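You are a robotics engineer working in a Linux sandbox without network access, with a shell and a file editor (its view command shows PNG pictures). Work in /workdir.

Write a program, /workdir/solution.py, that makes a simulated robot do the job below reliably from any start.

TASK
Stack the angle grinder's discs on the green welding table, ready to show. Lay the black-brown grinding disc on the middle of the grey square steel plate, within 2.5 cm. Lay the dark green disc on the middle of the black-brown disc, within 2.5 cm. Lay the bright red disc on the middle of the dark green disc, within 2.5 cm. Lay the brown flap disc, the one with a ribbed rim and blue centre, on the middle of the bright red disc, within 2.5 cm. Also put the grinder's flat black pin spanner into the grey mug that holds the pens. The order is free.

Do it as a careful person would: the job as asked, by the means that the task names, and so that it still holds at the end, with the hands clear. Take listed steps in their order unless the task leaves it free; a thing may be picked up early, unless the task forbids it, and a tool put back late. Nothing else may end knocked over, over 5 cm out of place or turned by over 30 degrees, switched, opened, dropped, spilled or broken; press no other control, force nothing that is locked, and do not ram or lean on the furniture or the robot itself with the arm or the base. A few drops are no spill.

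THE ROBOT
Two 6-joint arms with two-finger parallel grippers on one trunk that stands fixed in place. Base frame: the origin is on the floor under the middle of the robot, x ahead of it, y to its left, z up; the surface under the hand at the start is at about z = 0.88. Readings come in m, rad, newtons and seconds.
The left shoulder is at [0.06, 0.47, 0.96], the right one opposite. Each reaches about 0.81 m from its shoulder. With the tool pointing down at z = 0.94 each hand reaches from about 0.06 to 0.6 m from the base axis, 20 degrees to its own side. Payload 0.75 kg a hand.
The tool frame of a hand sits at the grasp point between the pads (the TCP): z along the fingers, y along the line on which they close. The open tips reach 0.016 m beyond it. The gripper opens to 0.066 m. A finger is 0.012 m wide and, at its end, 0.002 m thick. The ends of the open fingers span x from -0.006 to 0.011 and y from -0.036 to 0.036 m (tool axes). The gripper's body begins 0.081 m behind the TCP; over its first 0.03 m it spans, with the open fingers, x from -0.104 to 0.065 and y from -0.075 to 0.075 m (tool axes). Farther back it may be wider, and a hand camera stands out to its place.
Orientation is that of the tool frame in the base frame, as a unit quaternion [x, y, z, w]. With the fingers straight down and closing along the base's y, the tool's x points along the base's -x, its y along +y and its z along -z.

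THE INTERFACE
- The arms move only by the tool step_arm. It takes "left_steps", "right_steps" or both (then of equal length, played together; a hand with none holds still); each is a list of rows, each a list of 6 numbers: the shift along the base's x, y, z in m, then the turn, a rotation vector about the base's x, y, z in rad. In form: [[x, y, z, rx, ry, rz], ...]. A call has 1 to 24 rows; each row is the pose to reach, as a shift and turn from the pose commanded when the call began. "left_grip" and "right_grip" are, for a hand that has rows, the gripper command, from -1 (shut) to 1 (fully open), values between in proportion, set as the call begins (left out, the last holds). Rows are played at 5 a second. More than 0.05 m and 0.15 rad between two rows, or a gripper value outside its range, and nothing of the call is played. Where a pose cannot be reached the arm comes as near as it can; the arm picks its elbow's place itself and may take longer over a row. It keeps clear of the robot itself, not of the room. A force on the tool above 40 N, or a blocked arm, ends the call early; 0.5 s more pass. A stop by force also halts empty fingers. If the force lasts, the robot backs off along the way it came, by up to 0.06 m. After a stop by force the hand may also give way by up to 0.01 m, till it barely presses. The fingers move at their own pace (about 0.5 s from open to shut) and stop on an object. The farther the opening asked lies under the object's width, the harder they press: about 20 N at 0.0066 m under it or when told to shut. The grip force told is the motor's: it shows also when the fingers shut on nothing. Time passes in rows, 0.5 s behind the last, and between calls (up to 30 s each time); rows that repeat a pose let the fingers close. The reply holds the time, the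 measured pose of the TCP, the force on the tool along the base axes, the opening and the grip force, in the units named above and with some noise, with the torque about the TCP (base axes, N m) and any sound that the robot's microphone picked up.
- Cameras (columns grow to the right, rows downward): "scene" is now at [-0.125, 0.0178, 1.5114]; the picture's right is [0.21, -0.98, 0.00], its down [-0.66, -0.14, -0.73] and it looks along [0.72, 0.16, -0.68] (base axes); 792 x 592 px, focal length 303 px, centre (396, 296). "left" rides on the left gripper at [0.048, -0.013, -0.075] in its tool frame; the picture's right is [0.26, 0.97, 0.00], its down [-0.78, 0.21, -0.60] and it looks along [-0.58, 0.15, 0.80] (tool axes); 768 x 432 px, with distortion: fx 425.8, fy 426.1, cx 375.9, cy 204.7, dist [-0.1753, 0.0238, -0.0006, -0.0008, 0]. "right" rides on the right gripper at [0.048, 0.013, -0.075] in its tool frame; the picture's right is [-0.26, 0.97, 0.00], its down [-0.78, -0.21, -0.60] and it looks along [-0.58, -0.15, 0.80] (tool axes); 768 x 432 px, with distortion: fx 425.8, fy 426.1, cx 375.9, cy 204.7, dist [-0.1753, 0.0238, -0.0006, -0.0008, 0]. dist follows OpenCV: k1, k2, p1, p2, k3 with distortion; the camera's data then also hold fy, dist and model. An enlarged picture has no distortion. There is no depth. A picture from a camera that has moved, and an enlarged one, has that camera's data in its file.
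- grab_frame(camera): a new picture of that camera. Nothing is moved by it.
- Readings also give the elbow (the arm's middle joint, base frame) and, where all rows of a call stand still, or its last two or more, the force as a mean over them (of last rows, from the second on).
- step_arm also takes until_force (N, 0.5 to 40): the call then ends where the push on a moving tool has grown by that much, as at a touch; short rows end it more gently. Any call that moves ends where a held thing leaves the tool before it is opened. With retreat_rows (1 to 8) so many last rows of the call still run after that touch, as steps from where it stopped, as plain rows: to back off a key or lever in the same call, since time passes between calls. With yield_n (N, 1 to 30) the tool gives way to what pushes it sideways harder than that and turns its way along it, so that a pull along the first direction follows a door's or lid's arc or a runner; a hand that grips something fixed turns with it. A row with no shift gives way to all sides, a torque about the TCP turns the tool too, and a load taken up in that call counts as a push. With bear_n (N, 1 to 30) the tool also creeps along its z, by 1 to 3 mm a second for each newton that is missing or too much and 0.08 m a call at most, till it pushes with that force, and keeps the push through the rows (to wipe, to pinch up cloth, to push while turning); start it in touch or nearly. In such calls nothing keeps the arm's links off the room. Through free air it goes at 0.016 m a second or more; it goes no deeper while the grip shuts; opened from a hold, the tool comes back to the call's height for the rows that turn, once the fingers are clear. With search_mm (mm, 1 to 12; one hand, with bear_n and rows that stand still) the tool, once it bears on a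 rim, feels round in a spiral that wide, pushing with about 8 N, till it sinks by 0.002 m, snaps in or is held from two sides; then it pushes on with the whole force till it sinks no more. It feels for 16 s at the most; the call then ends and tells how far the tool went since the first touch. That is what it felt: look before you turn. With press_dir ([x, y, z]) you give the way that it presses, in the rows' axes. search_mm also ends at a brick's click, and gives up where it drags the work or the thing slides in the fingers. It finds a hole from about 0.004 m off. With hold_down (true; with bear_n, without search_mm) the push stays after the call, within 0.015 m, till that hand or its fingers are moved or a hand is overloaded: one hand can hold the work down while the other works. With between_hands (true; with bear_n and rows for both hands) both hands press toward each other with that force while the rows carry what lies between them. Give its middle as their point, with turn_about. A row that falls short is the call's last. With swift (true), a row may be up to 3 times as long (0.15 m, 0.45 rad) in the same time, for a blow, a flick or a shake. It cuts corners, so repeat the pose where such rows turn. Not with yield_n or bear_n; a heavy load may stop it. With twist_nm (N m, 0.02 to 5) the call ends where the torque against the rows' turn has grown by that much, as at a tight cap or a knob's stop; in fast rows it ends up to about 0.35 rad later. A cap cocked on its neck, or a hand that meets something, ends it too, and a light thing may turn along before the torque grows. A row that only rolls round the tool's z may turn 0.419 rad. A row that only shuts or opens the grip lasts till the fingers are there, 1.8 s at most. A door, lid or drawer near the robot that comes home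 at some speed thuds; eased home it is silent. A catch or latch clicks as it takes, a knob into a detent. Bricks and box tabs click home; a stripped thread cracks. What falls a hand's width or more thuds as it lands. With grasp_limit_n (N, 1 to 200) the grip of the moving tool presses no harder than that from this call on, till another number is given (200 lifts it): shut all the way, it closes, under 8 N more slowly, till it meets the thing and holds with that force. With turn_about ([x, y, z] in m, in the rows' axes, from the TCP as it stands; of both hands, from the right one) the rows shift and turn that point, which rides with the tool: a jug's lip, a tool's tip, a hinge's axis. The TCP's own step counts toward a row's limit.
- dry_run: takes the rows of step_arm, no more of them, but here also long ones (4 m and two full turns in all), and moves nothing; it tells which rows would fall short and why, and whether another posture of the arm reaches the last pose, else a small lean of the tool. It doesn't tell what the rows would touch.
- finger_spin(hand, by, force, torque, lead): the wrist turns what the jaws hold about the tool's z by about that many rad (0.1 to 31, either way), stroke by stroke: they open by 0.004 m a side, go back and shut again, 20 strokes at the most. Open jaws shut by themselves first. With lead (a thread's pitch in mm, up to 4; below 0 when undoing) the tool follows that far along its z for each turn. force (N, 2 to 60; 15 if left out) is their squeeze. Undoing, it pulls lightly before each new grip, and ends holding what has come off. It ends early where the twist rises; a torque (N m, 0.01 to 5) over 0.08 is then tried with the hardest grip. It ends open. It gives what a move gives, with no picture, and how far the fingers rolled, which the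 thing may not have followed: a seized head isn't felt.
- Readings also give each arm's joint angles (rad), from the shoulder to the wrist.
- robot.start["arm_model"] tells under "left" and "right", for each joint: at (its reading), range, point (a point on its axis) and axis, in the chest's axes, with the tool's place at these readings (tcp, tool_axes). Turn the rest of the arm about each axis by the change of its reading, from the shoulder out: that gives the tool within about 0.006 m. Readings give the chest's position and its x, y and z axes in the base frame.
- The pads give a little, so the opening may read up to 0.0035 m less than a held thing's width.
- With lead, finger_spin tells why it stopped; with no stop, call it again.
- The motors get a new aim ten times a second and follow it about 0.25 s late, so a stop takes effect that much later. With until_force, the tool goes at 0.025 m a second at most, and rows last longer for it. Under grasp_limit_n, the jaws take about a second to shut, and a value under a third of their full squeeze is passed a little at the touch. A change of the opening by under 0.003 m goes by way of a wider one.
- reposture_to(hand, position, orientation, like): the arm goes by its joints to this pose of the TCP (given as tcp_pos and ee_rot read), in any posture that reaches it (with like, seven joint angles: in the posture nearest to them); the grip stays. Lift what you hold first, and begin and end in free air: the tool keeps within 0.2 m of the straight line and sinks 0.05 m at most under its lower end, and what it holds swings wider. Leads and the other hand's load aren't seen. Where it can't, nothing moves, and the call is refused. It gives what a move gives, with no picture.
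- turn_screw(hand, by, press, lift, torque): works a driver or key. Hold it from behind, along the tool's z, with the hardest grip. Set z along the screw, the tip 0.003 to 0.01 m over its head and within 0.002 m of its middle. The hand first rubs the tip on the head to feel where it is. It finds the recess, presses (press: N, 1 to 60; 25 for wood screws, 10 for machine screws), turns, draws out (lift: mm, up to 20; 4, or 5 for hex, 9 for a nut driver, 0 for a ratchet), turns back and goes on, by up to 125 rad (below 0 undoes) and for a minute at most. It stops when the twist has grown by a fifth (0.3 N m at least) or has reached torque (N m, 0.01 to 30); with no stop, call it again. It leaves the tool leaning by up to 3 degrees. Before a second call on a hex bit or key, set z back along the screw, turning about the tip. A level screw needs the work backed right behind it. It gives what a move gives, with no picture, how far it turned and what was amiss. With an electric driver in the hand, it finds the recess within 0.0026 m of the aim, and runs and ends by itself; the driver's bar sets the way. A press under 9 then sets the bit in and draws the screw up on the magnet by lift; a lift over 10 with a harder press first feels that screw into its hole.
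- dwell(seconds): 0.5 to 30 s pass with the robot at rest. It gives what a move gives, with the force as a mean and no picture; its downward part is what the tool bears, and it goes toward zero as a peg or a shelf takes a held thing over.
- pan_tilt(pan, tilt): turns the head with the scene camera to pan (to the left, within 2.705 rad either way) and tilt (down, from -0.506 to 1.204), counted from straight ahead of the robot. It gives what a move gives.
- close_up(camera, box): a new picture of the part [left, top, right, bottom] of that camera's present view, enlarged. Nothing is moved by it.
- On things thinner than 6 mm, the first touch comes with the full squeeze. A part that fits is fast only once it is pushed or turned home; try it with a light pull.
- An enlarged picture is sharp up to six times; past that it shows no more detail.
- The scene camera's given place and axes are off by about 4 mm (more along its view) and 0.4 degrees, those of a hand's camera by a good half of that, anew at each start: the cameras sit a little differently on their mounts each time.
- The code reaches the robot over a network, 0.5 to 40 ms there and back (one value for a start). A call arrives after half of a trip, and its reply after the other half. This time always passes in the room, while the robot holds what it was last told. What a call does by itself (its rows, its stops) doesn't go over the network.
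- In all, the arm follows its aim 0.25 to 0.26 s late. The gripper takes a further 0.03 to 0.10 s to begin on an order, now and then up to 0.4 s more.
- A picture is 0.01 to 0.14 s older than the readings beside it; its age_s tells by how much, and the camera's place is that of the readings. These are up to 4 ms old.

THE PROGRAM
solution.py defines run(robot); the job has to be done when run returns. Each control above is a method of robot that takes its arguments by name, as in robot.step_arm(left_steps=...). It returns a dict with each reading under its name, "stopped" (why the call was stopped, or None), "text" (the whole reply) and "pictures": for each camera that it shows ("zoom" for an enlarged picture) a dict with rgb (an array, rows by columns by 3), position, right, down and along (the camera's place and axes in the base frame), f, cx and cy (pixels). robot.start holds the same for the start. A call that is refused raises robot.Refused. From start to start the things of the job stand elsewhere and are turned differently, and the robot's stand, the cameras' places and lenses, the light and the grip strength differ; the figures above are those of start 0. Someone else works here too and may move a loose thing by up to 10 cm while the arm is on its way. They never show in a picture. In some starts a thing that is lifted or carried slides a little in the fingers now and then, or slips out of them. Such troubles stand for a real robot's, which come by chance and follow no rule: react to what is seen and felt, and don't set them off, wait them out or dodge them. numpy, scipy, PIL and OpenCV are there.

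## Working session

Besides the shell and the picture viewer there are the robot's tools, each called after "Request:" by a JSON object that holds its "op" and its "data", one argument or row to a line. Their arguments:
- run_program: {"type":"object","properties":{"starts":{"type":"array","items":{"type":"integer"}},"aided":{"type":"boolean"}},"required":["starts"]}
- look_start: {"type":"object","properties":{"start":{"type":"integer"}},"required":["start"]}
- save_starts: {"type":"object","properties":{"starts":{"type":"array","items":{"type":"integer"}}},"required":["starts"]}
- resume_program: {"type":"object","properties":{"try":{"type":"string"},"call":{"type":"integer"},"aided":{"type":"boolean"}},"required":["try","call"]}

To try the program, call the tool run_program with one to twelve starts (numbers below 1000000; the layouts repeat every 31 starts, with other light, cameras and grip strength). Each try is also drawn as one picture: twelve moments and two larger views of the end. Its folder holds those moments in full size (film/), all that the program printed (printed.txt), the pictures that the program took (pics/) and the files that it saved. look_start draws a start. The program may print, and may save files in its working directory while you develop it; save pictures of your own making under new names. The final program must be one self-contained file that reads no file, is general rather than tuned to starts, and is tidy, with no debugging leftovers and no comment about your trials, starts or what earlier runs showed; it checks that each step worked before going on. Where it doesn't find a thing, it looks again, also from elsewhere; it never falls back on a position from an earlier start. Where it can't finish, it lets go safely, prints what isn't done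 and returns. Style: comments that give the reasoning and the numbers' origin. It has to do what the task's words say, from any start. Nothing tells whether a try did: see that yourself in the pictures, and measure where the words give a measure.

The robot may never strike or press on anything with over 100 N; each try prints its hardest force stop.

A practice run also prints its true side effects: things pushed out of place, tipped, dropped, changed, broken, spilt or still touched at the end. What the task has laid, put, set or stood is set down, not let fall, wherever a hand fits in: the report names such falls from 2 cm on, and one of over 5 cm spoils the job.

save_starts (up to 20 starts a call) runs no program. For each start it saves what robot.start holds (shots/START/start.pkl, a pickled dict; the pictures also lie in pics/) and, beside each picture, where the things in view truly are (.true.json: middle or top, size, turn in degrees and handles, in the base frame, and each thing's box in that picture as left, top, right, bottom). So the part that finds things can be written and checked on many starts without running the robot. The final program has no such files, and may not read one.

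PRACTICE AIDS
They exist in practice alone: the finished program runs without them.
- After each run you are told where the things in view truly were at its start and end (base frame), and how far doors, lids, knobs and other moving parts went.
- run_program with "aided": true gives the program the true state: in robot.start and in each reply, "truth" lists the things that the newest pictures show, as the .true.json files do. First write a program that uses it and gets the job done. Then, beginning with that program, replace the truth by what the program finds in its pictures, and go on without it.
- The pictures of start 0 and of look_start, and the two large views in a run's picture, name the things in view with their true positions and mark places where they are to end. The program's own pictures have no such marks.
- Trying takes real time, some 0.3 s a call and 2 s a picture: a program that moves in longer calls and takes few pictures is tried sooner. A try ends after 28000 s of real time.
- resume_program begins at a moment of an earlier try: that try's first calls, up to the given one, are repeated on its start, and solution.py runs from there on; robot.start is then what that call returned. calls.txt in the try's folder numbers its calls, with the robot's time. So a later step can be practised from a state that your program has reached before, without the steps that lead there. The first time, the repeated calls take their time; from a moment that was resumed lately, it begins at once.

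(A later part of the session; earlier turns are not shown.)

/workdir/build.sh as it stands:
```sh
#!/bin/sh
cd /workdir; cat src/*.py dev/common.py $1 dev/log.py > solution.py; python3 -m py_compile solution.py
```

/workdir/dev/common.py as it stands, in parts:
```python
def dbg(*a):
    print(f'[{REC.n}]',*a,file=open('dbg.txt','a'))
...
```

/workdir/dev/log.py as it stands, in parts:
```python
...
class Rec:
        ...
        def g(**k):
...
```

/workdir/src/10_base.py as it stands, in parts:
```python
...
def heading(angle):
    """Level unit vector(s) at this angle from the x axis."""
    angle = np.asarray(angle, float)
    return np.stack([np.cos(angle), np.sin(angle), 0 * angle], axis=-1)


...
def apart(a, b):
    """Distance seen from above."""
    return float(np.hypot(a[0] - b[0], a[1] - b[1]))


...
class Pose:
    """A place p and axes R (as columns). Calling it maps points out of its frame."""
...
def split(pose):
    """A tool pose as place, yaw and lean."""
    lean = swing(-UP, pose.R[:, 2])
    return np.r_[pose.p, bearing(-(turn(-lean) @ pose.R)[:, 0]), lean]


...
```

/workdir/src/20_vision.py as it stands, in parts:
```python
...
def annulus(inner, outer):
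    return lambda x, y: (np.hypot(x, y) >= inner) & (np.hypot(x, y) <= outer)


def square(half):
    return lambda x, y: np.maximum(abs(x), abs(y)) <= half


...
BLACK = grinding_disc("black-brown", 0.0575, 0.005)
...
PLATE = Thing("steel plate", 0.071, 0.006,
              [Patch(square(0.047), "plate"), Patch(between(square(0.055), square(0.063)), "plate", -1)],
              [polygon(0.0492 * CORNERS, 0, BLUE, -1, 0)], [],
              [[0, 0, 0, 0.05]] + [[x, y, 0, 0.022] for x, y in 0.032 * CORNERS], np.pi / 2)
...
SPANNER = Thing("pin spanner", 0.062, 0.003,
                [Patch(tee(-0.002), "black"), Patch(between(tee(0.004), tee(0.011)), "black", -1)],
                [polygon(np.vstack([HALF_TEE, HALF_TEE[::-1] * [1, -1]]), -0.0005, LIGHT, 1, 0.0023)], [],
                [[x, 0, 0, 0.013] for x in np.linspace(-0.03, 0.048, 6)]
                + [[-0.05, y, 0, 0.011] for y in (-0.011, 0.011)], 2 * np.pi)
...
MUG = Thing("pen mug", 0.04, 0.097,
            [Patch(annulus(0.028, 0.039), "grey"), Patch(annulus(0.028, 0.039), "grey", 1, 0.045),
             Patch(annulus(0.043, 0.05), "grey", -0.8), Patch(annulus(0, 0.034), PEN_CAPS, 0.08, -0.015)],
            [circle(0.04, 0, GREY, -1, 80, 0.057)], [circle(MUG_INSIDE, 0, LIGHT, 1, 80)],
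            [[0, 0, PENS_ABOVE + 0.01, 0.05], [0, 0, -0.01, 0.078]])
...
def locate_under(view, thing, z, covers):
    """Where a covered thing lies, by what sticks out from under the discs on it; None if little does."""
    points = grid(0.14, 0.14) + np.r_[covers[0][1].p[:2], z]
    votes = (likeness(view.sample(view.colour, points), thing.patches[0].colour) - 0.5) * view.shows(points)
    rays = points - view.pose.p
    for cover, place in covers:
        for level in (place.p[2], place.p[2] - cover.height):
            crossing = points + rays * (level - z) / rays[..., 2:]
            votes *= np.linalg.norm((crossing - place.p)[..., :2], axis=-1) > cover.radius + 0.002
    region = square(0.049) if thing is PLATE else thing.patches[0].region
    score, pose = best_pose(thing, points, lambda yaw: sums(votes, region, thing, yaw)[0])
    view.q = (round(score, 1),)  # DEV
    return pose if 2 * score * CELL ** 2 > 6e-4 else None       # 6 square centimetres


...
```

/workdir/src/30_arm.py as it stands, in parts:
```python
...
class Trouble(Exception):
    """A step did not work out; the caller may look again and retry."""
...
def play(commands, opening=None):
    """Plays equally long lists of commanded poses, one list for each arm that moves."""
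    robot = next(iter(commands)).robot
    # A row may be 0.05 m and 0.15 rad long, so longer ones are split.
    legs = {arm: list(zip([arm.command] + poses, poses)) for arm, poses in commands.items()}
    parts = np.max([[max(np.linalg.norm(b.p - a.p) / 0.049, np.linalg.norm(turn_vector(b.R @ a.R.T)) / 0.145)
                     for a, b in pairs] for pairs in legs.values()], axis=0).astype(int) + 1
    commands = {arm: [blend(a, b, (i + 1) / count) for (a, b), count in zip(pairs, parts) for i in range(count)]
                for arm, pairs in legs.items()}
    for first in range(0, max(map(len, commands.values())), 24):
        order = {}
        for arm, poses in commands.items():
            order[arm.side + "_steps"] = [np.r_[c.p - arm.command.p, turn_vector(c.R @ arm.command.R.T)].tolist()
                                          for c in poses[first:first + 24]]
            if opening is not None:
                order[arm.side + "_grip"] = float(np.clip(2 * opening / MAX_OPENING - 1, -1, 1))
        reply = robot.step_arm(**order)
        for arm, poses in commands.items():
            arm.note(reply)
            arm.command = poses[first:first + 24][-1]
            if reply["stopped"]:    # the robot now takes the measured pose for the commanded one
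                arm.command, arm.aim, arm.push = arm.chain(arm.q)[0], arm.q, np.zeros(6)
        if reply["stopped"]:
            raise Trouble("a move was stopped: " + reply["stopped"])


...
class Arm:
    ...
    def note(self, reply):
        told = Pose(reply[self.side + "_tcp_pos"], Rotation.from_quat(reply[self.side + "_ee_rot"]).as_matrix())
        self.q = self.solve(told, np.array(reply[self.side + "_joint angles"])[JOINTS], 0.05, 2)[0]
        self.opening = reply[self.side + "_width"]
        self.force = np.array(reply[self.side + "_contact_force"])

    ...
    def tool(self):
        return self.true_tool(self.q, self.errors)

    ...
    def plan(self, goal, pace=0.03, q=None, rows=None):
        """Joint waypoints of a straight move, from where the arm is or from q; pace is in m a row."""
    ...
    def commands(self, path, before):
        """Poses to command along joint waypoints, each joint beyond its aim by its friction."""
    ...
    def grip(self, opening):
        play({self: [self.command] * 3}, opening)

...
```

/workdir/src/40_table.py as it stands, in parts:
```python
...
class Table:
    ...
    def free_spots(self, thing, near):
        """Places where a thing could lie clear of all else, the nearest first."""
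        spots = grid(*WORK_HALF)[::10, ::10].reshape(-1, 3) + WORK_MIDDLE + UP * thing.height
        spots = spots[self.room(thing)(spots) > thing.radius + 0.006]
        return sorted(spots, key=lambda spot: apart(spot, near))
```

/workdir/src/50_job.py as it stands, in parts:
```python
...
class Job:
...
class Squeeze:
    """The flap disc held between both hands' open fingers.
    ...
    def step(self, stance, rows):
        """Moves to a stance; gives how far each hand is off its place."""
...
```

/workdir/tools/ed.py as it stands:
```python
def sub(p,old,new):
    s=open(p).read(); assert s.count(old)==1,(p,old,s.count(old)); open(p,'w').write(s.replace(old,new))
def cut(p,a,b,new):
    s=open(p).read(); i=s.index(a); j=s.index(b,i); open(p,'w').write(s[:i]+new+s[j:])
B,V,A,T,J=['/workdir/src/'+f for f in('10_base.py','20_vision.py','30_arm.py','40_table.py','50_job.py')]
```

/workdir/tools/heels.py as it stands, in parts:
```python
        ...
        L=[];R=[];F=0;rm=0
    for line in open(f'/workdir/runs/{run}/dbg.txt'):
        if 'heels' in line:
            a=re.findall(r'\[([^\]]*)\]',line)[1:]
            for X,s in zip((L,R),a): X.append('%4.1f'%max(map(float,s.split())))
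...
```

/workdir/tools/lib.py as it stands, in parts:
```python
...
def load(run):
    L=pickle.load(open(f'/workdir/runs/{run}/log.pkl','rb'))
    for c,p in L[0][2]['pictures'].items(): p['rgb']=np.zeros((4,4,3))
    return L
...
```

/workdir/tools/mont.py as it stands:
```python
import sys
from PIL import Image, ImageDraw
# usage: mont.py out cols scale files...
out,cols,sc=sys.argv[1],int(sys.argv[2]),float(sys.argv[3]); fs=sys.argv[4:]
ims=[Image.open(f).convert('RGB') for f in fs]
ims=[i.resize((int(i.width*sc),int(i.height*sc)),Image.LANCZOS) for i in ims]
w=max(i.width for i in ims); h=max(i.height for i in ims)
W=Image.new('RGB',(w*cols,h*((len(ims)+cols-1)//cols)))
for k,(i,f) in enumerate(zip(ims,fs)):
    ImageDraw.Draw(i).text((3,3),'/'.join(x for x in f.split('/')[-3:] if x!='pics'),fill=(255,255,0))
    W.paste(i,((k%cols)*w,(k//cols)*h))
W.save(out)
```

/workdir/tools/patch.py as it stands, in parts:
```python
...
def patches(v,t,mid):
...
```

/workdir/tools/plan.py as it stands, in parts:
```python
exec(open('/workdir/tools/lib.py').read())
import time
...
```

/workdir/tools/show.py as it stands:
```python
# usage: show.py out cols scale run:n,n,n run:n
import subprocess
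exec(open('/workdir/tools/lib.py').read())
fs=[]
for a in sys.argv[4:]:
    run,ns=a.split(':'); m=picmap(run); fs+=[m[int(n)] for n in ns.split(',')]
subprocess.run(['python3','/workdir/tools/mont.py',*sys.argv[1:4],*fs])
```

```bash
cd /workdir; cat > tools/margins.py <<'EOF'
exec(open('/workdir/tools/lib.py').read())
import re
for d in sorted(sum((glob.glob(f'/workdir/runs/{p}*') for p in sys.argv[1:]),[])):
    run=os.path.basename(d); L=load(run); txt=open(d+'/dbg.txt').read()
    F=max((np.linalg.norm(r[s+'_contact_force']),k['n']) for n,k,r in L if n=='step_arm' for s in('left','right'))
    steps=''.join(m[0].upper() for m in re.findall(r'STEP (\w)',txt))
    sv={}
    for m in re.findall(r'survey \S+ (\{.*\})',txt):
        for k,v in eval(m).items(): sv[k[0] if k[0]!='p' else k[1]]=min(v,sv.get(k[0] if k[0]!='p' else k[1],9))
    see=min((float(b),a) for a,b in re.findall(r'see \w+ (\w+).*?\(\S+, (\S+)\)',txt))
    rim=min(map(float,re.findall(r'rim (\d\S+)',txt)),default=9)
    heel=[max(float(x) for g in re.findall(r'\[([^\]]*)\]',l)[1:] for x in g.split()) for l in txt.split('\n') if 'heels' in l]
    tch=[float(x) for x in re.findall(r'touch .* (\S+)\n',txt)]
    print(run[1:].replace('start',''),steps,'F%.0f@%d'%F,' '.join('%s%d'%(k,v*100) for k,v in sorted(sv.items())),'see',*see,'rim',rim,'heel',*heel,'touch',min(tch,default=0),max(tch,default=0),*[t[-50:] for t in re.findall(r'TROUBLE (.*?)(?:;.*)?\n',txt)][:4])
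EOF
python3 tools/margins.py 033 027
```

```text
27_10 BDRRFFP F26@36 b61 d56 e41 f80 i98 r56 s100 see 0.71 flap rim 0.77 heel 6.1 6.5 6.9 touch -0.8 -0.2
27_11 BBDRFPP F33@168 b62 d51 e48 f84 i94 r53 s100 see 0.66 flap rim 0.84 heel 7.6 7.7 7.5 touch -0.4 0.4 the spanner has slid between the fingers
27_13 BDRFP F31@128 b68 d60 e42 f85 i95 r55 s100 see 0.62 flap rim 0.73 heel 6.8 7.7 8.3 touch -0.9 0.1
27_15 BDRFPP F34@130 b66 d62 e47 f84 i95 r66 s100 see 0.59 flap rim 0.75 heel 7.0 7.6 7.6 touch -0.7 0.9 the spanner has slid between the fingers
27_16 BDRFFPPPPPPPPP F30@38 b61 d51 e46 f90 i94 r52 s100 see 0.71 flap rim 0.78 heel 6.2 6.5 6.7 touch -0.8 -0.0 the spanner has slid between the fingers  row 13 (right hand): the held thing left the tool no hand can take the pin spanner there no hand can take the pin spanner there
27_17 BDRFFP F30@141 b59 d51 e50 f95 i93 r52 s100 see 0.71 flap rim 0.73 heel 5.8 6.1 6.4 touch -1.2 0.0
27_19 BDDRFP F36@164 b60 d48 e46 f83 i95 r55 s100 see 0.69 dark rim 0.66 heel 6.0 6.8 6.5 touch -1.6 0.3
27_31 BDRFPPPPPPPPP F32@142 b59 d47 e55 f87 i84 r54 s100 see 0.74 flap rim 0.52 heel 6.3 6.6 6.7 touch -1.9 -0.3 no hand can take the pin spanner there no hand can take the pin spanner there no hand can take the pin spanner there no hand can take the pin spanner there
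27_43 BBBBBBBBBP F28@101 b78 d80 e44 f99 i94 r74 s100 see 0.0 black rim 0.7 heel touch -0.4 -0.4 the black-brown disc is not where it was the black-brown disc is not where it was the black-brown disc is not where it was the black-brown disc is not where it was
27_45 BBDDRFFP F30@35 b64 d53 e41 f85 i95 r54 s100 see 0.67 flap rim 0.59 heel 6.7 6.8 7.3 touch -0.7 0.3 in row 4 (left hand): the held thing left the tool n row 2 (right hand): the held thing left the tool n row 5 (right hand): the held thing left the tool
27_5 BDRFP F35@126 b67 d54 e51 f98 i95 r57 s100 see 0.69 pen rim 0.81 heel 6.5 7.4 7.4 touch -0.7 -0.1
27_7 BDRFP F33@146 b64 d52 e48 f83 i95 r53 s100 see 0.66 flap rim 0.73 heel 6.0 6.7 6.3 touch -0.8 0.4
33_16 BDRFFP F29@148 b60 d50 e46 f89 i95 r52 s100 see 0.71 flap rim 0.7 heel 5.7 7.2 7.7 touch -0.7 0.2
33_32 BDRFP F34@142 b69 d56 e51 f96 i94 r55 s100 see 0.72 pen rim 0.74 heel 6.7 6.6 7.3 touch -0.3 0.2
33_33 BDRFFP F28@142 b70 d57 e48 f86 i94 r62 s100 see 0.7 flap rim 0.77 heel 5.9 6.0 5.8 touch -0.8 0.3
33_34 BDRFP F33@139 b60 d48 e49 f86 i95 r52 s100 see 0.7 flap rim 0.72 heel 6.2 7.1 6.8 touch -0.8 0.0 in row 9 (left hand): the held thing left the tool
33_35 BDRFP F29@128 b62 d52 e45 f87 i95 r54 s100 see 0.73 flap rim 0.67 heel 6.5 6.6 6.4 touch -1.5 0.4
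33_37 BDRRFFP F28@170 b61 d52 e51 f90 i87 r52 s100 see 0.68 flap rim 0.73 heel 5.8 6.3 6.2 touch -0.7 0.2
33_39 BDRFP F33@134 b61 d53 e47 f85 i95 r55 s100 see 0.66 pen rim 0.78 heel 6.2 7.0 7.1 touch -0.4 0.4
33_40 BDRFP F27@85 b66 d56 e49 f88 i94 r63 s100 see 0.68 flap rim 0.69 heel 6.3 6.5 6.6 touch -0.1 1.2
33_42 BBDRFP F32@171 b61 d52 e48 f87 i97 r54 s100 see 0.71 flap rim 0.78 heel 6.4 6.6 7.1 touch -0.6 -0.0
33_43 BDRRFP F34@158 b62 d53 e42 f93 i95 r53 s100 see 0.62 flap rim 0.72 heel 6.5 7.2 6.9 touch -1.7 -0.2
33_47 BDRFFP F29@95 b57 d46 e42 f84 i97 r49 s100 see 0.65 flap rim 0.77 heel 5.6 6.2 6.8 touch -1.1 0.1
33_49 BDRFP F32@163 b68 d59 e50 f89 i94 r56 s100 see 0.66 flap rim 0.84 heel 6.1 6.4 6.5 touch -0.9 0.2 in row 2 (left hand): the held thing left the tool
```

View /workdir/runs/033_start47/film.png

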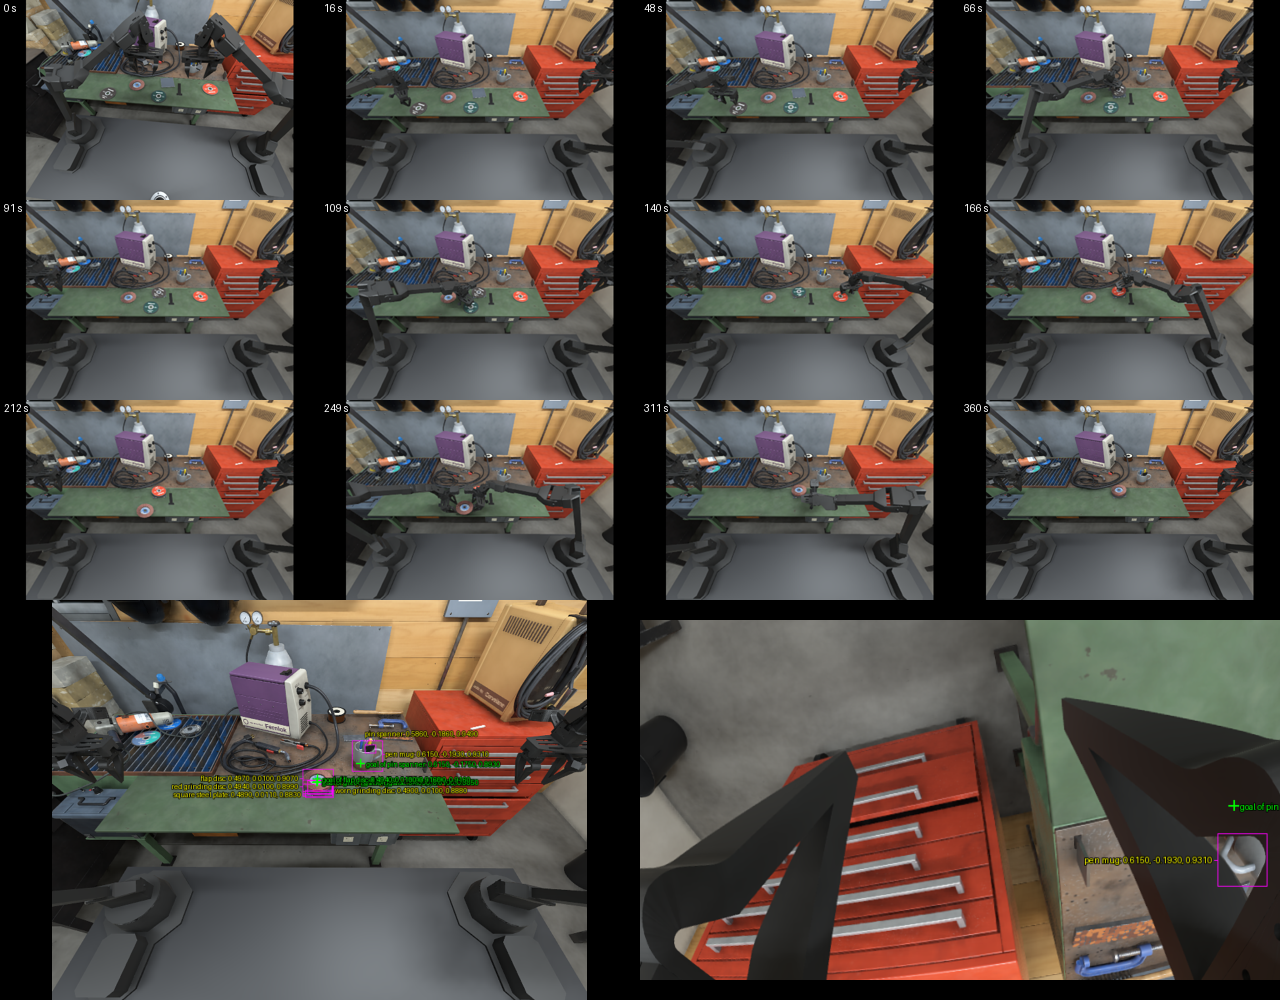

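```bash
cd /workdir && cat > tools/moved.py <<'EOF'
import re,glob,sys,numpy as np
for d in sorted(sum((glob.glob(f'/workdir/runs/{p}*') for p in sys.argv[1:]),[])):
    last={}; step=''
    for l in open(d+'/dbg.txt'):
        if 'STEP' in l: step=l.split('STEP ')[1][:3]
        if 'places' in l:
            for n,f,x,y,z in re.findall(r'(\w\w\w)[\w ]([*?]?)\((-?\d+),(-?\d+),(-?\d+)\)',l):
                p=np.array([int(x),int(y)])
                if n in last and n!=step and np.linalg.norm(p-last[n])>8: print(d[-11:],l.split()[0],n+f,last[n],p,'during',step)
                last[n]=p
EOF
python3 tools/moved.py 020 025 027 033; for s in 34 49; do grep -B7 -A0 -m1 TROUBLE runs/033_start$s/dbg.txt | cut -c1-110; grep -m2 carry runs/033_start$s/dbg.txt; done; grep -E "STEP|carry|places" runs/027_start19/dbg.txt | cut -c1-120 | sed -n 3,12p
```

```text
/020_start9 [69] bla* [406  45] [397  42] during dar
025_start11 [48] ste [ 430 -104] [367 637] during bla
025_start11 [73] ste [367 637] [ 433 -106] during bla
025_start11 [98] ste [ 433 -106] [367 637] during bla
025_start11 [123] ste [367 637] [ 436 -108] during bla
027_start19 [84] bla* [442 -11] [429 -14] during dar
[30]    lower -1.0 -0.1 [1.9 0.4 8.9]
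[31]    lower -3.0 -0.2 [-0.5  0.2 14.4]
[32]    lower -5.0 -0.3 [-2.8 -0.4 23.5]
[33]   touch black-brown disc lean 0.28 -0.3
[34]   hold black-brown disc 0.0486 [-3.6  2.  -0.2]
[35]   hold black-brown disc 0.0486 [  1.6  -0.4 -11.9]
[38]   hold black-brown disc 0.0485 [ 10.2 -12.7  -1.1]
[39] TROUBLE a move was stopped: stopped in row 9 (left hand): the held thing left the tool; the commanded pos
[22]  carry black-brown disc left cost 7.1 [ 0.4394 -0.0698  0.891 ] leans 0.28 0.48 reach 0.571
[46]  carry dark green disc right cost 0.6 [ 0.4371 -0.0655  0.896 ] leans 0.19 0.19 reach 0.525
[36]   hold black-brown disc 0.0485 [ 4.1 -5.3 -6.2]
[37]    lower 1.0 4.7 [ 0.5 -1.2  5.2]
[38]    lower -1.0 3.6 [ 1.1 -3.6  8.1]
[39]    lower -3.0 3.0 [ 4.4 -6.2 10. ]
[40]    lower -5.0 2.5 [-0.4 -1.4  8.7]
[41]    lower -7.0 2.5 [  8.3 -11.8  12.4]
[42]    lower -9.0 2.4 [-12.1  16.1   3.8]
[43] TROUBLE a move was stopped: stopped in row 2 (left hand): the held thing left the tool; the commanded pos
[22]  carry black-brown disc left cost 2.3 [ 0.4311 -0.0032  0.891 ] leans 0.28 0.38 reach 0.534
[50]  carry dark green disc right cost 2.1 [ 0.4274 -0.0021  0.896 ] leans 0.28 0.38 reach 0.529
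[22] STEP black-brown disc 1
[22]  carry black-brown disc left cost 2.8 [ 0.4387 -0.0077  0.891 ] leans 0.28 0.38 reach 0.541
[52]   places stee*(439,-7,6) blac(442,-11,11) dark(304,-26,5) red (369,-271,6) flap(367,120,11) pin (388,-131,3) pen (5
[52] STEP dark green disc 1
[52]  carry dark green disc right cost 2.2 [ 0.4416 -0.0119  0.896 ] leans 0.28 0.38 reach 0.530
[84]   places stee*(439,-7,6) blac*(429,-14,11) dark(447,-10,16) red (369,-271,6) flap(367,120,11) pin (388,-132,3) pen 
[84] STEP dark green disc 2
[84]  carry dark green disc right cost 4.2 [ 0.4294 -0.0146  0.896 ] leans 0.28 0.38 reach 0.521
[112]   places stee*(439,-7,6) blac*(429,-14,11) dark(438,-15,16) red (369,-271,6) flap(367,120,11) pin (388,-132,3) pen
[112] STEP red disc 1
```

```bash
cd /workdir && grep -h under runs/02[57]*/dbg.txt runs/033*/dbg.txt | awk '{k=$3; for(i=4;i<=NF;i++) if($i ~ /^\(/){v=$i; gsub(/[(),]/,"",v); print k, v}}' | sort -k1,1 -k2,2gr | awk '{c[$1]++; if(c[$1]<=14) s[$1]=s[$1]" "$2} END{for(k in s) print k,c[k],s[k]}'; grep under runs/027_start19/dbg.txt | sed -n 1,6p; python3 tools/show.py /tmp/a.png 3 0.66 027_start19:52,84,112
```

```text
dark 114  0.0 0.0 0.0 0.0 0.0 0.0 0.0 0.0 0.0 0.0 0.0 0.0 0.0 0.0
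red 75  222.1 0.0 0.0 0.0 0.0 0.0 0.0 0.0 0.0 0.0 0.0 0.0 0.0 0.0
steel 178  161.2 51.4 40.1 39.9 38.5 38.1 38.0 38.0 38.0 36.6 36.5 36.1 36.1 34.7
black-brown 148  113.9 69.9 67.5 65.5 65.5 65.4 65.0 64.8 64.4 62.5 62.0 60.6 59.4 58.4
[52]    under steel plate (51.4,) None
[84]    under black-brown disc (113.9,) [ 0.4294 -0.0146  0.891 ]
[84]    under steel plate (16.4,) None
[112]    under black-brown disc (62.5,) None
[112]    under steel plate (8.0,) None
[142]    under dark green disc (0.0,) None
```

View /tmp/a.png

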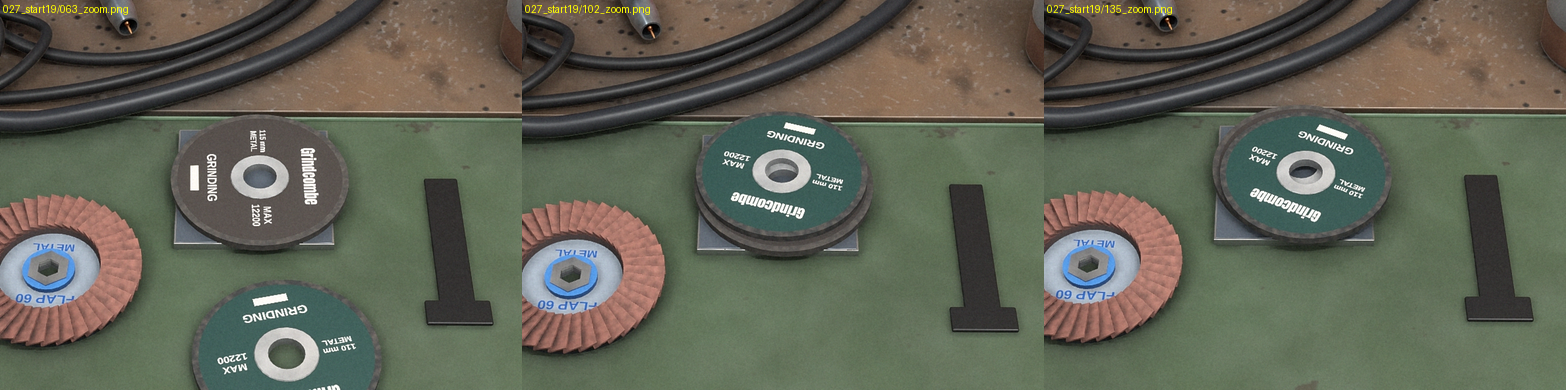

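```bash
cd /workdir && cat > /tmp/e.py <<'EOF'
exec(open('/workdir/tools/ed.py').read())
sub(V,'''    region = square(0.049) if thing is PLATE else thing.patches[0].region
''','''    # The black-brown disc has its colour out to the rim and down its side.
    region = {PLATE: square(0.049), BLACK: annulus(0.021, BLACK.radius + 0.003)}.get(thing, thing.patches[0].region)
''')
EOF
python3 /tmp/e.py; cat > dev/exp_stress.py <<'EOF'
RNG=None; DONE=set()
def once(key,p):
    global RNG
    if RNG is None: RNG=np.random.default_rng(int(abs(REC.start['left_tcp_pos'][0])*1e4+abs(REC.start['pictures']['scene']['f'])*1e3))
    if key in DONE: return False
    DONE.add(key); return RNG.random()<p
def fake_move(T,t):
    if t is MUG: new=T.places[t].p+heading(RNG.random()*6.3)*RNG.uniform(.01,.1)
    else:
        sp=[s for s in T.free_spots(t,T.places[t].p) if .015<apart(s,T.places[t].p)<.1]
        if not sp: return
        new=sp[RNG.integers(len(sp))]
    dbg('FAKE move',t.name,((new-T.places[t].p)*1e3).round()); T.places[t]=Pose(new,T.places[t].R)
_stack=Job.stack
def stack(self,disc):
    if disc is BLACK and once('plate',.5): fake_move(self.table,PLATE)
    elif once(('mv',disc),.2): fake_move(self.table,disc)
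    _stack(self,disc)
Job.stack=stack
_ps=Job.put_spanner
def ps(self):
    if once('mug',.3): fake_move(self.table,MUG)
    elif once('mvsp',.3): fake_move(self.table,SPANNER)
    _ps(self)
Job.put_spanner=ps
_move=Arm.move
def move(self,*goals,**k):
    disc=k.get('pace')==0.025 and once(('drop',len([d for d in DONE if d[0]=='drop'])%4),.4) if k.get('pace')==0.025 else False
    sp=abs(self.opening-.039)<.0012 and not k and once(('sp',int(self.tool.p[2]>1.0)),.4)
    if disc or sp:
        f=RNG.uniform(.2,1); d=apart(self.tool.p,goals[-1].p)
        if disc: f=1-min(d,RNG.uniform(.02,.13))/d
        path=self.plan(goals[-1],.02); path=path[:max(1,int(len(path)*f))]
        play({self:self.commands(path,self.q)}); dbg('FAKE drop',round(f,2),self.tool.p); self.grip(self.opening+.008); self.grip(0); raise Trouble('fake drop')
    _move(self,*goals,**k)
Arm.move=move
_go=Squeeze.go
def go(self,stance,stride):
    if stride==0.04 and once('flap',.5):
        d=apart(self.stance,stance); f=1-min(d,RNG.uniform(.02,.12))/d
        _go(self,self.stance+f*(stance-self.stance),stride); self.depth=-.003; self.step(self.stance,2); dbg('FAKE flap drop',self.stance[:3]); raise Trouble('fake drop')
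    _go(self,stance,stride)
Squeeze.go=go
EOF
./build.sh dev/exp_stress.py
```

```text
(no output)
```

Request:
{"op": "run_program", "data": {
  "starts": [62,64,65,68,72,73,74,78],
  "aided": true
}}

```text
start 62: the program ran to its end; ended at 472 s after 312 calls; force stops 0; side effects: none; picture: runs/034_start62/film.png
truly, at the start (base frame, m): worn grinding disc middle [0.375, 0.391, 0.882], turned 13.0 degrees; square steel plate middle [0.444, -0.003, 0.883], turned -90.0 degrees; green grinding disc middle [0.32, -0.05, 0.882], turned -90.0 degrees; red grinding disc middle [0.369, -0.281, 0.883], turned -18.0 degrees; flap disc middle [0.311, 0.108, 0.885], turned 80.0 degrees; pin spanner middle [0.381, -0.13, 0.881], turned -90.0 degrees; pen mug middle [0.565, -0.243, 0.931], turned -90.0 degrees; blue paint pen middle [0.544, -0.205, 0.955], turned -85.0 degrees; green paint pen middle [0.557, -0.209, 0.95], turned -85.0 degrees; yellow paint pen middle [0.569, -0.242, 0.95], turned -85.0 degrees; welder cord middle [0.622, 0.302, 0.905]
truly, at the end (base frame, m): worn grinding disc middle [0.444, -0.003, 0.888], turned -3.0 degrees; square steel plate middle [0.444, -0.003, 0.883], turned -90.0 degrees; green grinding disc middle [0.429, -0.011, 0.893], turned -105.0 degrees; red grinding disc middle [0.426, -0.008, 0.899], turned -14.0 degrees; flap disc middle [0.426, -0.008, 0.907], turned 103.0 degrees; pin spanner middle [0.537, -0.235, 0.949], turned 109.0 degrees; pen mug middle [0.565, -0.243, 0.931], turned -90.0 degrees; yellow paint pen middle [0.569, -0.242, 0.95], turned -85.0 degrees; blue paint pen middle [0.544, -0.205, 0.955], turned -85.0 degrees
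truly, parts that move: gun trigger slides from 0 (shut) to 5 (open) mm: -0 at the start, -0 to -0 on the way, -0 at the end; earth clamp lever turns from 0 (shut) to 22 (open) degrees: -0 at the start, -0 to -0 on the way, -0 at the end; wire speed dial turns from 0 (shut) to 270 (open) degrees: 135 at the start, 135 to 135 on the way, 135 at the end; volts dial turns from 0 (shut) to 270 (open) degrees: 0 at the start, 0 to 0 on the way, 0 at the end
Done: the four discs are stacked on the plate and the pin spanner stands in the mug.

start 64: the program ran to its end; ended at 448 s after 274 calls; force stops 0; side effects: none; picture: runs/034_start64/film.png
truly, at the start (base frame, m): worn grinding disc middle [0.363, 0.399, 0.882], turned -122.0 degrees; square steel plate middle [0.42, 0.003, 0.883], turned 71.0 degrees; green grinding disc middle [0.278, -0.042, 0.882], turned -101.0 degrees; red grinding disc middle [0.356, -0.348, 0.883], turned 110.0 degrees; flap disc middle [0.385, 0.179, 0.885], turned 47.0 degrees; pin spanner middle [0.381, -0.13, 0.881], turned -90.0 degrees; pen mug middle [0.565, -0.243, 0.931], turned -90.0 degrees; blue paint pen middle [0.544, -0.205, 0.955], turned -85.0 degrees; green paint pen middle [0.557, -0.209, 0.95], turned -85.0 degrees; yellow paint pen middle [0.569, -0.243, 0.95], turned -85.0 degrees; gun hose middle [0.631, 0.084, 0.928]; earth lead middle [0.607, 0.123, 0.892]
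truly, at the end (base frame, m): worn grinding disc middle [0.414, 0.005, 0.888], turned 179.0 degrees; square steel plate middle [0.42, 0.003, 0.883], turned 71.0 degrees; green grinding disc middle [0.411, 0.003, 0.893], turned -101.0 degrees; red grinding disc middle [0.412, 0.005, 0.899], turned 156.0 degrees; flap disc middle [0.412, 0.005, 0.907], turned 46.0 degrees; pin spanner middle [0.537, -0.235, 0.949], turned 108.0 degrees; pen mug middle [0.565, -0.243, 0.931], turned -90.0 degrees; yellow paint pen middle [0.569, -0.243, 0.95], turned -85.0 degrees
truly, parts that move: gun trigger slides from 0 (shut) to 5 (open) mm: -0 at the start, -0 to -0 on the way, -0 at the end; earth clamp lever turns from 0 (shut) to 22 (open) degrees: -0 at the start, -0 to -0 on the way, -0 at the end; wire speed dial turns from 0 (shut) to 270 (open) degrees: 135 at the start, 135 to 135 on the way, 135 at the end; volts dial turns from 0 (shut) to 270 (open) degrees: 0 at the start, 0 to 0 on the way, 0 at the end
Done: the four discs are stacked on the plate and the pin spanner stands in the mug.

start 65: the program ran to its end; ended at 513 s after 331 calls; force stops 0; side effects: none; picture: runs/034_start65/film.png
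truly, at the start (base frame, m): worn grinding disc middle [0.281, 0.335, 0.882], turned 11.0 degrees; square steel plate middle [0.441, -0.067, 0.883], turned 86.0 degrees; green grinding disc middle [0.284, -0.082, 0.882], turned 73.0 degrees; red grinding disc middle [0.417, -0.381, 0.883], turned 155.0 degrees; flap disc middle [0.363, 0.095, 0.885], turned -131.0 degrees; pin spanner middle [0.381, -0.18, 0.881], turned -90.0 degrees; pen mug middle [0.565, -0.293, 0.931], turned -90.0 degrees; blue paint pen middle [0.544, -0.255, 0.955], turned -85.0 degrees; green paint pen middle [0.557, -0.259, 0.95], turned -85.0 degrees; yellow paint pen middle [0.569, -0.292, 0.95], turned -85.0 degrees
truly, at the end (base frame, m): worn grinding disc middle [0.443, -0.065, 0.888], turned -48.0 degrees; square steel plate middle [0.441, -0.067, 0.883], turned 85.0 degrees; green grinding disc middle [0.442, -0.062, 0.893], turned 90.0 degrees; red grinding disc middle [0.442, -0.065, 0.899], turned 154.0 degrees; flap disc middle [0.441, -0.063, 0.907], turned -112.0 degrees; pin spanner middle [0.54, -0.285, 0.949], turned 112.0 degrees; pen mug middle [0.567, -0.292, 0.931], turned -90.0 degrees; yellow paint pen middle [0.571, -0.292, 0.95], turned -85.0 degrees; blue paint pen middle [0.546, -0.255, 0.955], turned -85.0 degrees; green paint pen middle [0.558, -0.258, 0.95], turned -85.0 degrees; fan speed dial middle [0.453, 0.812, 0.842], turned to 0.0 degrees (shut 0.0, open 270.0); grinder plug middle [0.584, 0.769, 0.911], turned 148.0 degrees
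truly, parts that move: fan speed dial turns from 0 (shut) to 270 (open) degrees: 0 at the start, 0 to 0 on the way, 0 at the end; gun trigger slides from 0 (shut) to 5 (open) mm: -0 at the start, -0 to -0 on the way, -0 at the end; earth clamp lever turns from 0 (shut) to 22 (open) degrees: -0 at the start, -0 to -0 on the way, -0 at the end; wire speed dial turns from 0 (shut) to 270 (open) degrees: 135 at the start, 135 to 135 on the way, 135 at the end; volts dial turns from 0 (shut) to 270 (open) degrees: 0 at the start, 0 to 0 on the way, 0 at the end
Done: the four discs are stacked on the plate and the pin spanner stands in the mug.

start 68: the program ran to its end; ended at 737 s after 482 calls; force stops 0; side effects: none; picture: runs/034_start68/film.png
truly, at the start (base frame, m): worn grinding disc middle [0.353, 0.359, 0.882], turned -7.0 degrees; square steel plate middle [0.433, 0.046, 0.883], turned 95.0 degrees; green grinding disc middle [0.289, -0.001, 0.882], turned 157.0 degrees; red grinding disc middle [0.386, -0.41, 0.883], turned 60.0 degrees; flap disc middle [0.35, 0.222, 0.885], turned 1.0 degrees; pin spanner middle [0.381, -0.13, 0.881], turned -90.0 degrees; pen mug middle [0.565, -0.243, 0.931], turned -90.0 degrees; blue paint pen middle [0.544, -0.205, 0.955], turned -85.0 degrees; green paint pen middle [0.557, -0.209, 0.95], turned -85.0 degrees; yellow paint pen middle [0.569, -0.243, 0.95], turned -85.0 degrees; gun hose middle [0.631, 0.084, 0.928]; earth lead middle [0.607, 0.123, 0.892]
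truly, at the end (base frame, m): worn grinding disc middle [0.426, 0.026, 0.888], turned -93.0 degrees; square steel plate middle [0.424, 0.03, 0.883], turned 108.0 degrees; green grinding disc middle [0.426, 0.025, 0.893], turned 156.0 degrees; red grinding disc middle [0.424, 0.021, 0.899], turned 135.0 degrees; flap disc middle [0.426, 0.021, 0.907], turned -2.0 degrees; pin spanner middle [0.538, -0.238, 0.949], turned -63.0 degrees; pen mug middle [0.565, -0.243, 0.931], turned -90.0 degrees; yellow paint pen middle [0.569, -0.243, 0.95], turned -85.0 degrees
truly, parts that move: gun trigger slides from 0 (shut) to 5 (open) mm: -0 at the start, -0 to -0 on the way, -0 at the end; earth clamp lever turns from 0 (shut) to 22 (open) degrees: -0 at the start, -0 to -0 on the way, -0 at the end; wire speed dial turns from 0 (shut) to 270 (open) degrees: 135 at the start, 135 to 135 on the way, 135 at the end; volts dial turns from 0 (shut) to 270 (open) degrees: 0 at the start, 0 to 0 on the way, 0 at the end; welder power switch turns from 0 (shut) to 46 (open) degrees: -0 at the start, -0 to -0 on the way, -0 at the end
Done: the four discs are stacked on the plate and the pin spanner stands in the mug.

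start 72: the program ran to its end; ended at 454 s after 278 calls; force stops 0; side effects: none; picture: runs/034_start72/film.png
truly, at the start (base frame, m): worn grinding disc middle [0.345, 0.372, 0.882], turned -72.0 degrees; square steel plate middle [0.48, 0.042, 0.883], turned -90.0 degrees; green grinding disc middle [0.348, 0.014, 0.882], turned -81.0 degrees; red grinding disc middle [0.381, -0.384, 0.883], turned 141.0 degrees; flap disc middle [0.356, 0.175, 0.885], turned 100.0 degrees; pin spanner middle [0.431, -0.08, 0.881], turned -90.0 degrees; pen mug middle [0.615, -0.193, 0.931], turned -90.0 degrees; blue paint pen middle [0.594, -0.155, 0.955], turned -85.0 degrees; green paint pen middle [0.607, -0.159, 0.95], turned -85.0 degrees; yellow paint pen middle [0.619, -0.193, 0.95], turned -85.0 degrees
truly, at the end (base frame, m): worn grinding disc middle [0.477, 0.045, 0.888], turned -90.0 degrees; square steel plate middle [0.48, 0.042, 0.883], turned -90.0 degrees; green grinding disc middle [0.473, 0.046, 0.893], turned -83.0 degrees; red grinding disc middle [0.471, 0.048, 0.899], turned -127.0 degrees; flap disc middle [0.471, 0.046, 0.907], turned 108.0 degrees; pin spanner middle [0.589, -0.188, 0.949], turned 115.0 degrees; pen mug middle [0.615, -0.193, 0.931], turned -90.0 degrees
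truly, parts that move: gun trigger slides from 0 (shut) to 5 (open) mm: -0 at the start, -0 to -0 on the way, -0 at the end; earth clamp lever turns from 0 (shut) to 22 (open) degrees: -0 at the start, -0 to -0 on the way, -0 at the end; wire speed dial turns from 0 (shut) to 270 (open) degrees: 135 at the start, 135 to 135 on the way, 135 at the end; volts dial turns from 0 (shut) to 270 (open) degrees: 0 at the start, 0 to 0 on the way, 0 at the end; welder power switch turns from 0 (shut) to 46 (open) degrees: -0 at the start, -0 to -0 on the way, -0 at the end
Done: the four discs are stacked on the plate and the pin spanner stands in the mug.

start 73: the program ran to its end; ended at 337 s after 231 calls; force stops 0; side effects: none; picture: runs/034_start73/film.png
truly, at the start (base frame, m): worn grinding disc middle [0.328, 0.249, 0.882], turned 88.0 degrees; square steel plate middle [0.43, -0.107, 0.883], turned -90.0 degrees; green grinding disc middle [0.32, -0.15, 0.882], turned -90.0 degrees; red grinding disc middle [0.42, -0.33, 0.883], turned -94.0 degrees; flap disc middle [0.394, 0.044, 0.885], turned -70.0 degrees; pin spanner middle [0.381, -0.23, 0.881], turned -90.0 degrees; pen mug middle [0.565, -0.343, 0.931], turned -90.0 degrees; blue paint pen middle [0.544, -0.305, 0.955], turned -85.0 degrees; green paint pen middle [0.557, -0.309, 0.95], turned -85.0 degrees; yellow paint pen middle [0.569, -0.342, 0.95], turned -85.0 degrees; grinder plug middle [0.584, 0.719, 0.911], turned 148.0 degrees
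truly, at the end (base frame, m): worn grinding disc middle [0.431, -0.107, 0.888], turned 24.0 degrees; square steel plate middle [0.43, -0.107, 0.883], turned -90.0 degrees; green grinding disc middle [0.434, -0.107, 0.893], turned -104.0 degrees; red grinding disc middle [0.438, -0.108, 0.899], turned -69.0 degrees; flap disc middle [0.441, -0.11, 0.907], turned -59.0 degrees; pin spanner middle [0.538, -0.336, 0.949], turned 117.0 degrees; pen mug middle [0.565, -0.343, 0.931], turned -90.0 degrees; blue paint pen middle [0.544, -0.305, 0.955], turned -85.0 degrees; yellow paint pen middle [0.569, -0.342, 0.95], turned -85.0 degrees; green paint pen middle [0.557, -0.309, 0.95], turned -85.0 degrees; fan speed dial middle [0.453, 0.762, 0.842], turned to 0.0 degrees (shut 0.0, open 270.0); grinder plug middle [0.584, 0.719, 0.911], turned 148.0 degrees
truly, parts that move: fan speed dial turns from 0 (shut) to 270 (open) degrees: 0 at the start, 0 to 0 on the way, 0 at the end; gun trigger slides from 0 (shut) to 5 (open) mm: -0 at the start, -0 to -0 on the way, -0 at the end; earth clamp lever turns from 0 (shut) to 22 (open) degrees: -0 at the start, -0 to -0 on the way, -0 at the end; wire speed dial turns from 0 (shut) to 270 (open) degrees: 135 at the start, 135 to 135 on the way, 135 at the end; volts dial turns from 0 (shut) to 270 (open) degrees: 0 at the start, 0 to 0 on the way, 0 at the end
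Done: the four discs are stacked on the plate and the pin spanner stands in the mug.

start 74: the program ran to its end; ended at 581 s after 453 calls; force stops 0; side effects: mug was pushed out of place; picture: runs/034_start74/film.png
truly, at the start (base frame, m): worn grinding disc middle [0.345, 0.315, 0.882], turned -90.0 degrees; square steel plate middle [0.479, 0.076, 0.883], turned 175.0 degrees; green grinding disc middle [0.352, 0.024, 0.882], turned 178.0 degrees; red grinding disc middle [0.434, -0.334, 0.883], turned -63.0 degrees; flap disc middle [0.342, 0.173, 0.885], turned -2.0 degrees; pin spanner middle [0.431, -0.08, 0.881], turned -90.0 degrees; pen mug middle [0.615, -0.193, 0.931], turned -90.0 degrees; blue paint pen middle [0.594, -0.155, 0.955], turned -85.0 degrees; green paint pen middle [0.607, -0.159, 0.95], turned -85.0 degrees; yellow paint pen middle [0.619, -0.192, 0.95], turned -85.0 degrees
truly, at the end (base frame, m): worn grinding disc middle [0.478, 0.078, 0.888], turned -65.0 degrees; square steel plate middle [0.479, 0.076, 0.883], turned 175.0 degrees; green grinding disc middle [0.475, 0.079, 0.893], turned 178.0 degrees; red grinding disc middle [0.473, 0.079, 0.899], turned -19.0 degrees; flap disc middle [0.473, 0.081, 0.907], turned -15.0 degrees; pin spanner middle [0.505, -0.196, 0.884], turned -86.0 degrees; pen mug middle [0.775, -0.158, 0.931], turned -4.0 degrees
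truly, parts that move: gun trigger slides from 0 (shut) to 5 (open) mm: -0 at the start, -0 to -0 on the way, -0 at the end; earth clamp lever turns from 0 (shut) to 22 (open) degrees: -0 at the start, -0 to -0 on the way, -0 at the end; wire speed dial turns from 0 (shut) to 270 (open) degrees: 135 at the start, 135 to 135 on the way, 135 at the end; volts dial turns from 0 (shut) to 270 (open) degrees: 0 at the start, 0 to 0 on the way, 0 at the end; welder power switch turns from 0 (shut) to 46 (open) degrees: -0 at the start, -0 to -0 on the way, -0 at the end
Not done: the pin spanner was not seen in the mug.

start 78: the program ran to its end; ended at 589 s after 341 calls; force stops 0; side effects: none; picture: runs/034_start78/film.png
truly, at the start (base frame, m): worn grinding disc middle [0.338, 0.425, 0.882], turned -110.0 degrees; square steel plate middle [0.489, 0.011, 0.883], turned -170.0 degrees; green grinding disc middle [0.349, 0.064, 0.882], turned -94.0 degrees; red grinding disc middle [0.453, -0.304, 0.883], turned 101.0 degrees; flap disc middle [0.438, 0.237, 0.885], turned -19.0 degrees; pin spanner middle [0.431, -0.08, 0.881], turned -90.0 degrees; pen mug middle [0.615, -0.193, 0.931], turned -90.0 degrees; blue paint pen middle [0.594, -0.155, 0.955], turned -85.0 degrees; green paint pen middle [0.607, -0.159, 0.95], turned -85.0 degrees; yellow paint pen middle [0.619, -0.193, 0.95], turned -85.0 degrees
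truly, at the end (base frame, m): worn grinding disc middle [0.491, 0.008, 0.888], turned -120.0 degrees; square steel plate middle [0.489, 0.011, 0.883], turned -170.0 degrees; green grinding disc middle [0.491, 0.006, 0.893], turned -105.0 degrees; red grinding disc middle [0.493, 0.009, 0.899], turned 115.0 degrees; flap disc middle [0.496, 0.01, 0.907], turned -22.0 degrees; pin spanner middle [0.586, -0.181, 0.949], turned -75.0 degrees; pen mug middle [0.615, -0.193, 0.931], turned -90.0 degrees
truly, parts that move: gun trigger slides from 0 (shut) to 5 (open) mm: -0 at the start, -0 to -0 on the way, -0 at the end; earth clamp lever turns from 0 (shut) to 22 (open) degrees: -0 at the start, -0 to -0 on the way, -0 at the end; wire speed dial turns from 0 (shut) to 270 (open) degrees: 135 at the start, 135 to 135 on the way, 135 at the end; volts dial turns from 0 (shut) to 270 (open) degrees: 0 at the start, 0 to 0 on the way, 0 at the end; welder power switch turns from 0 (shut) to 46 (open) degrees: -0 at the start, -0 to -0 on the way, -0 at the end
Done: the four discs are stacked on the plate and the pin spanner stands in the mug.
```

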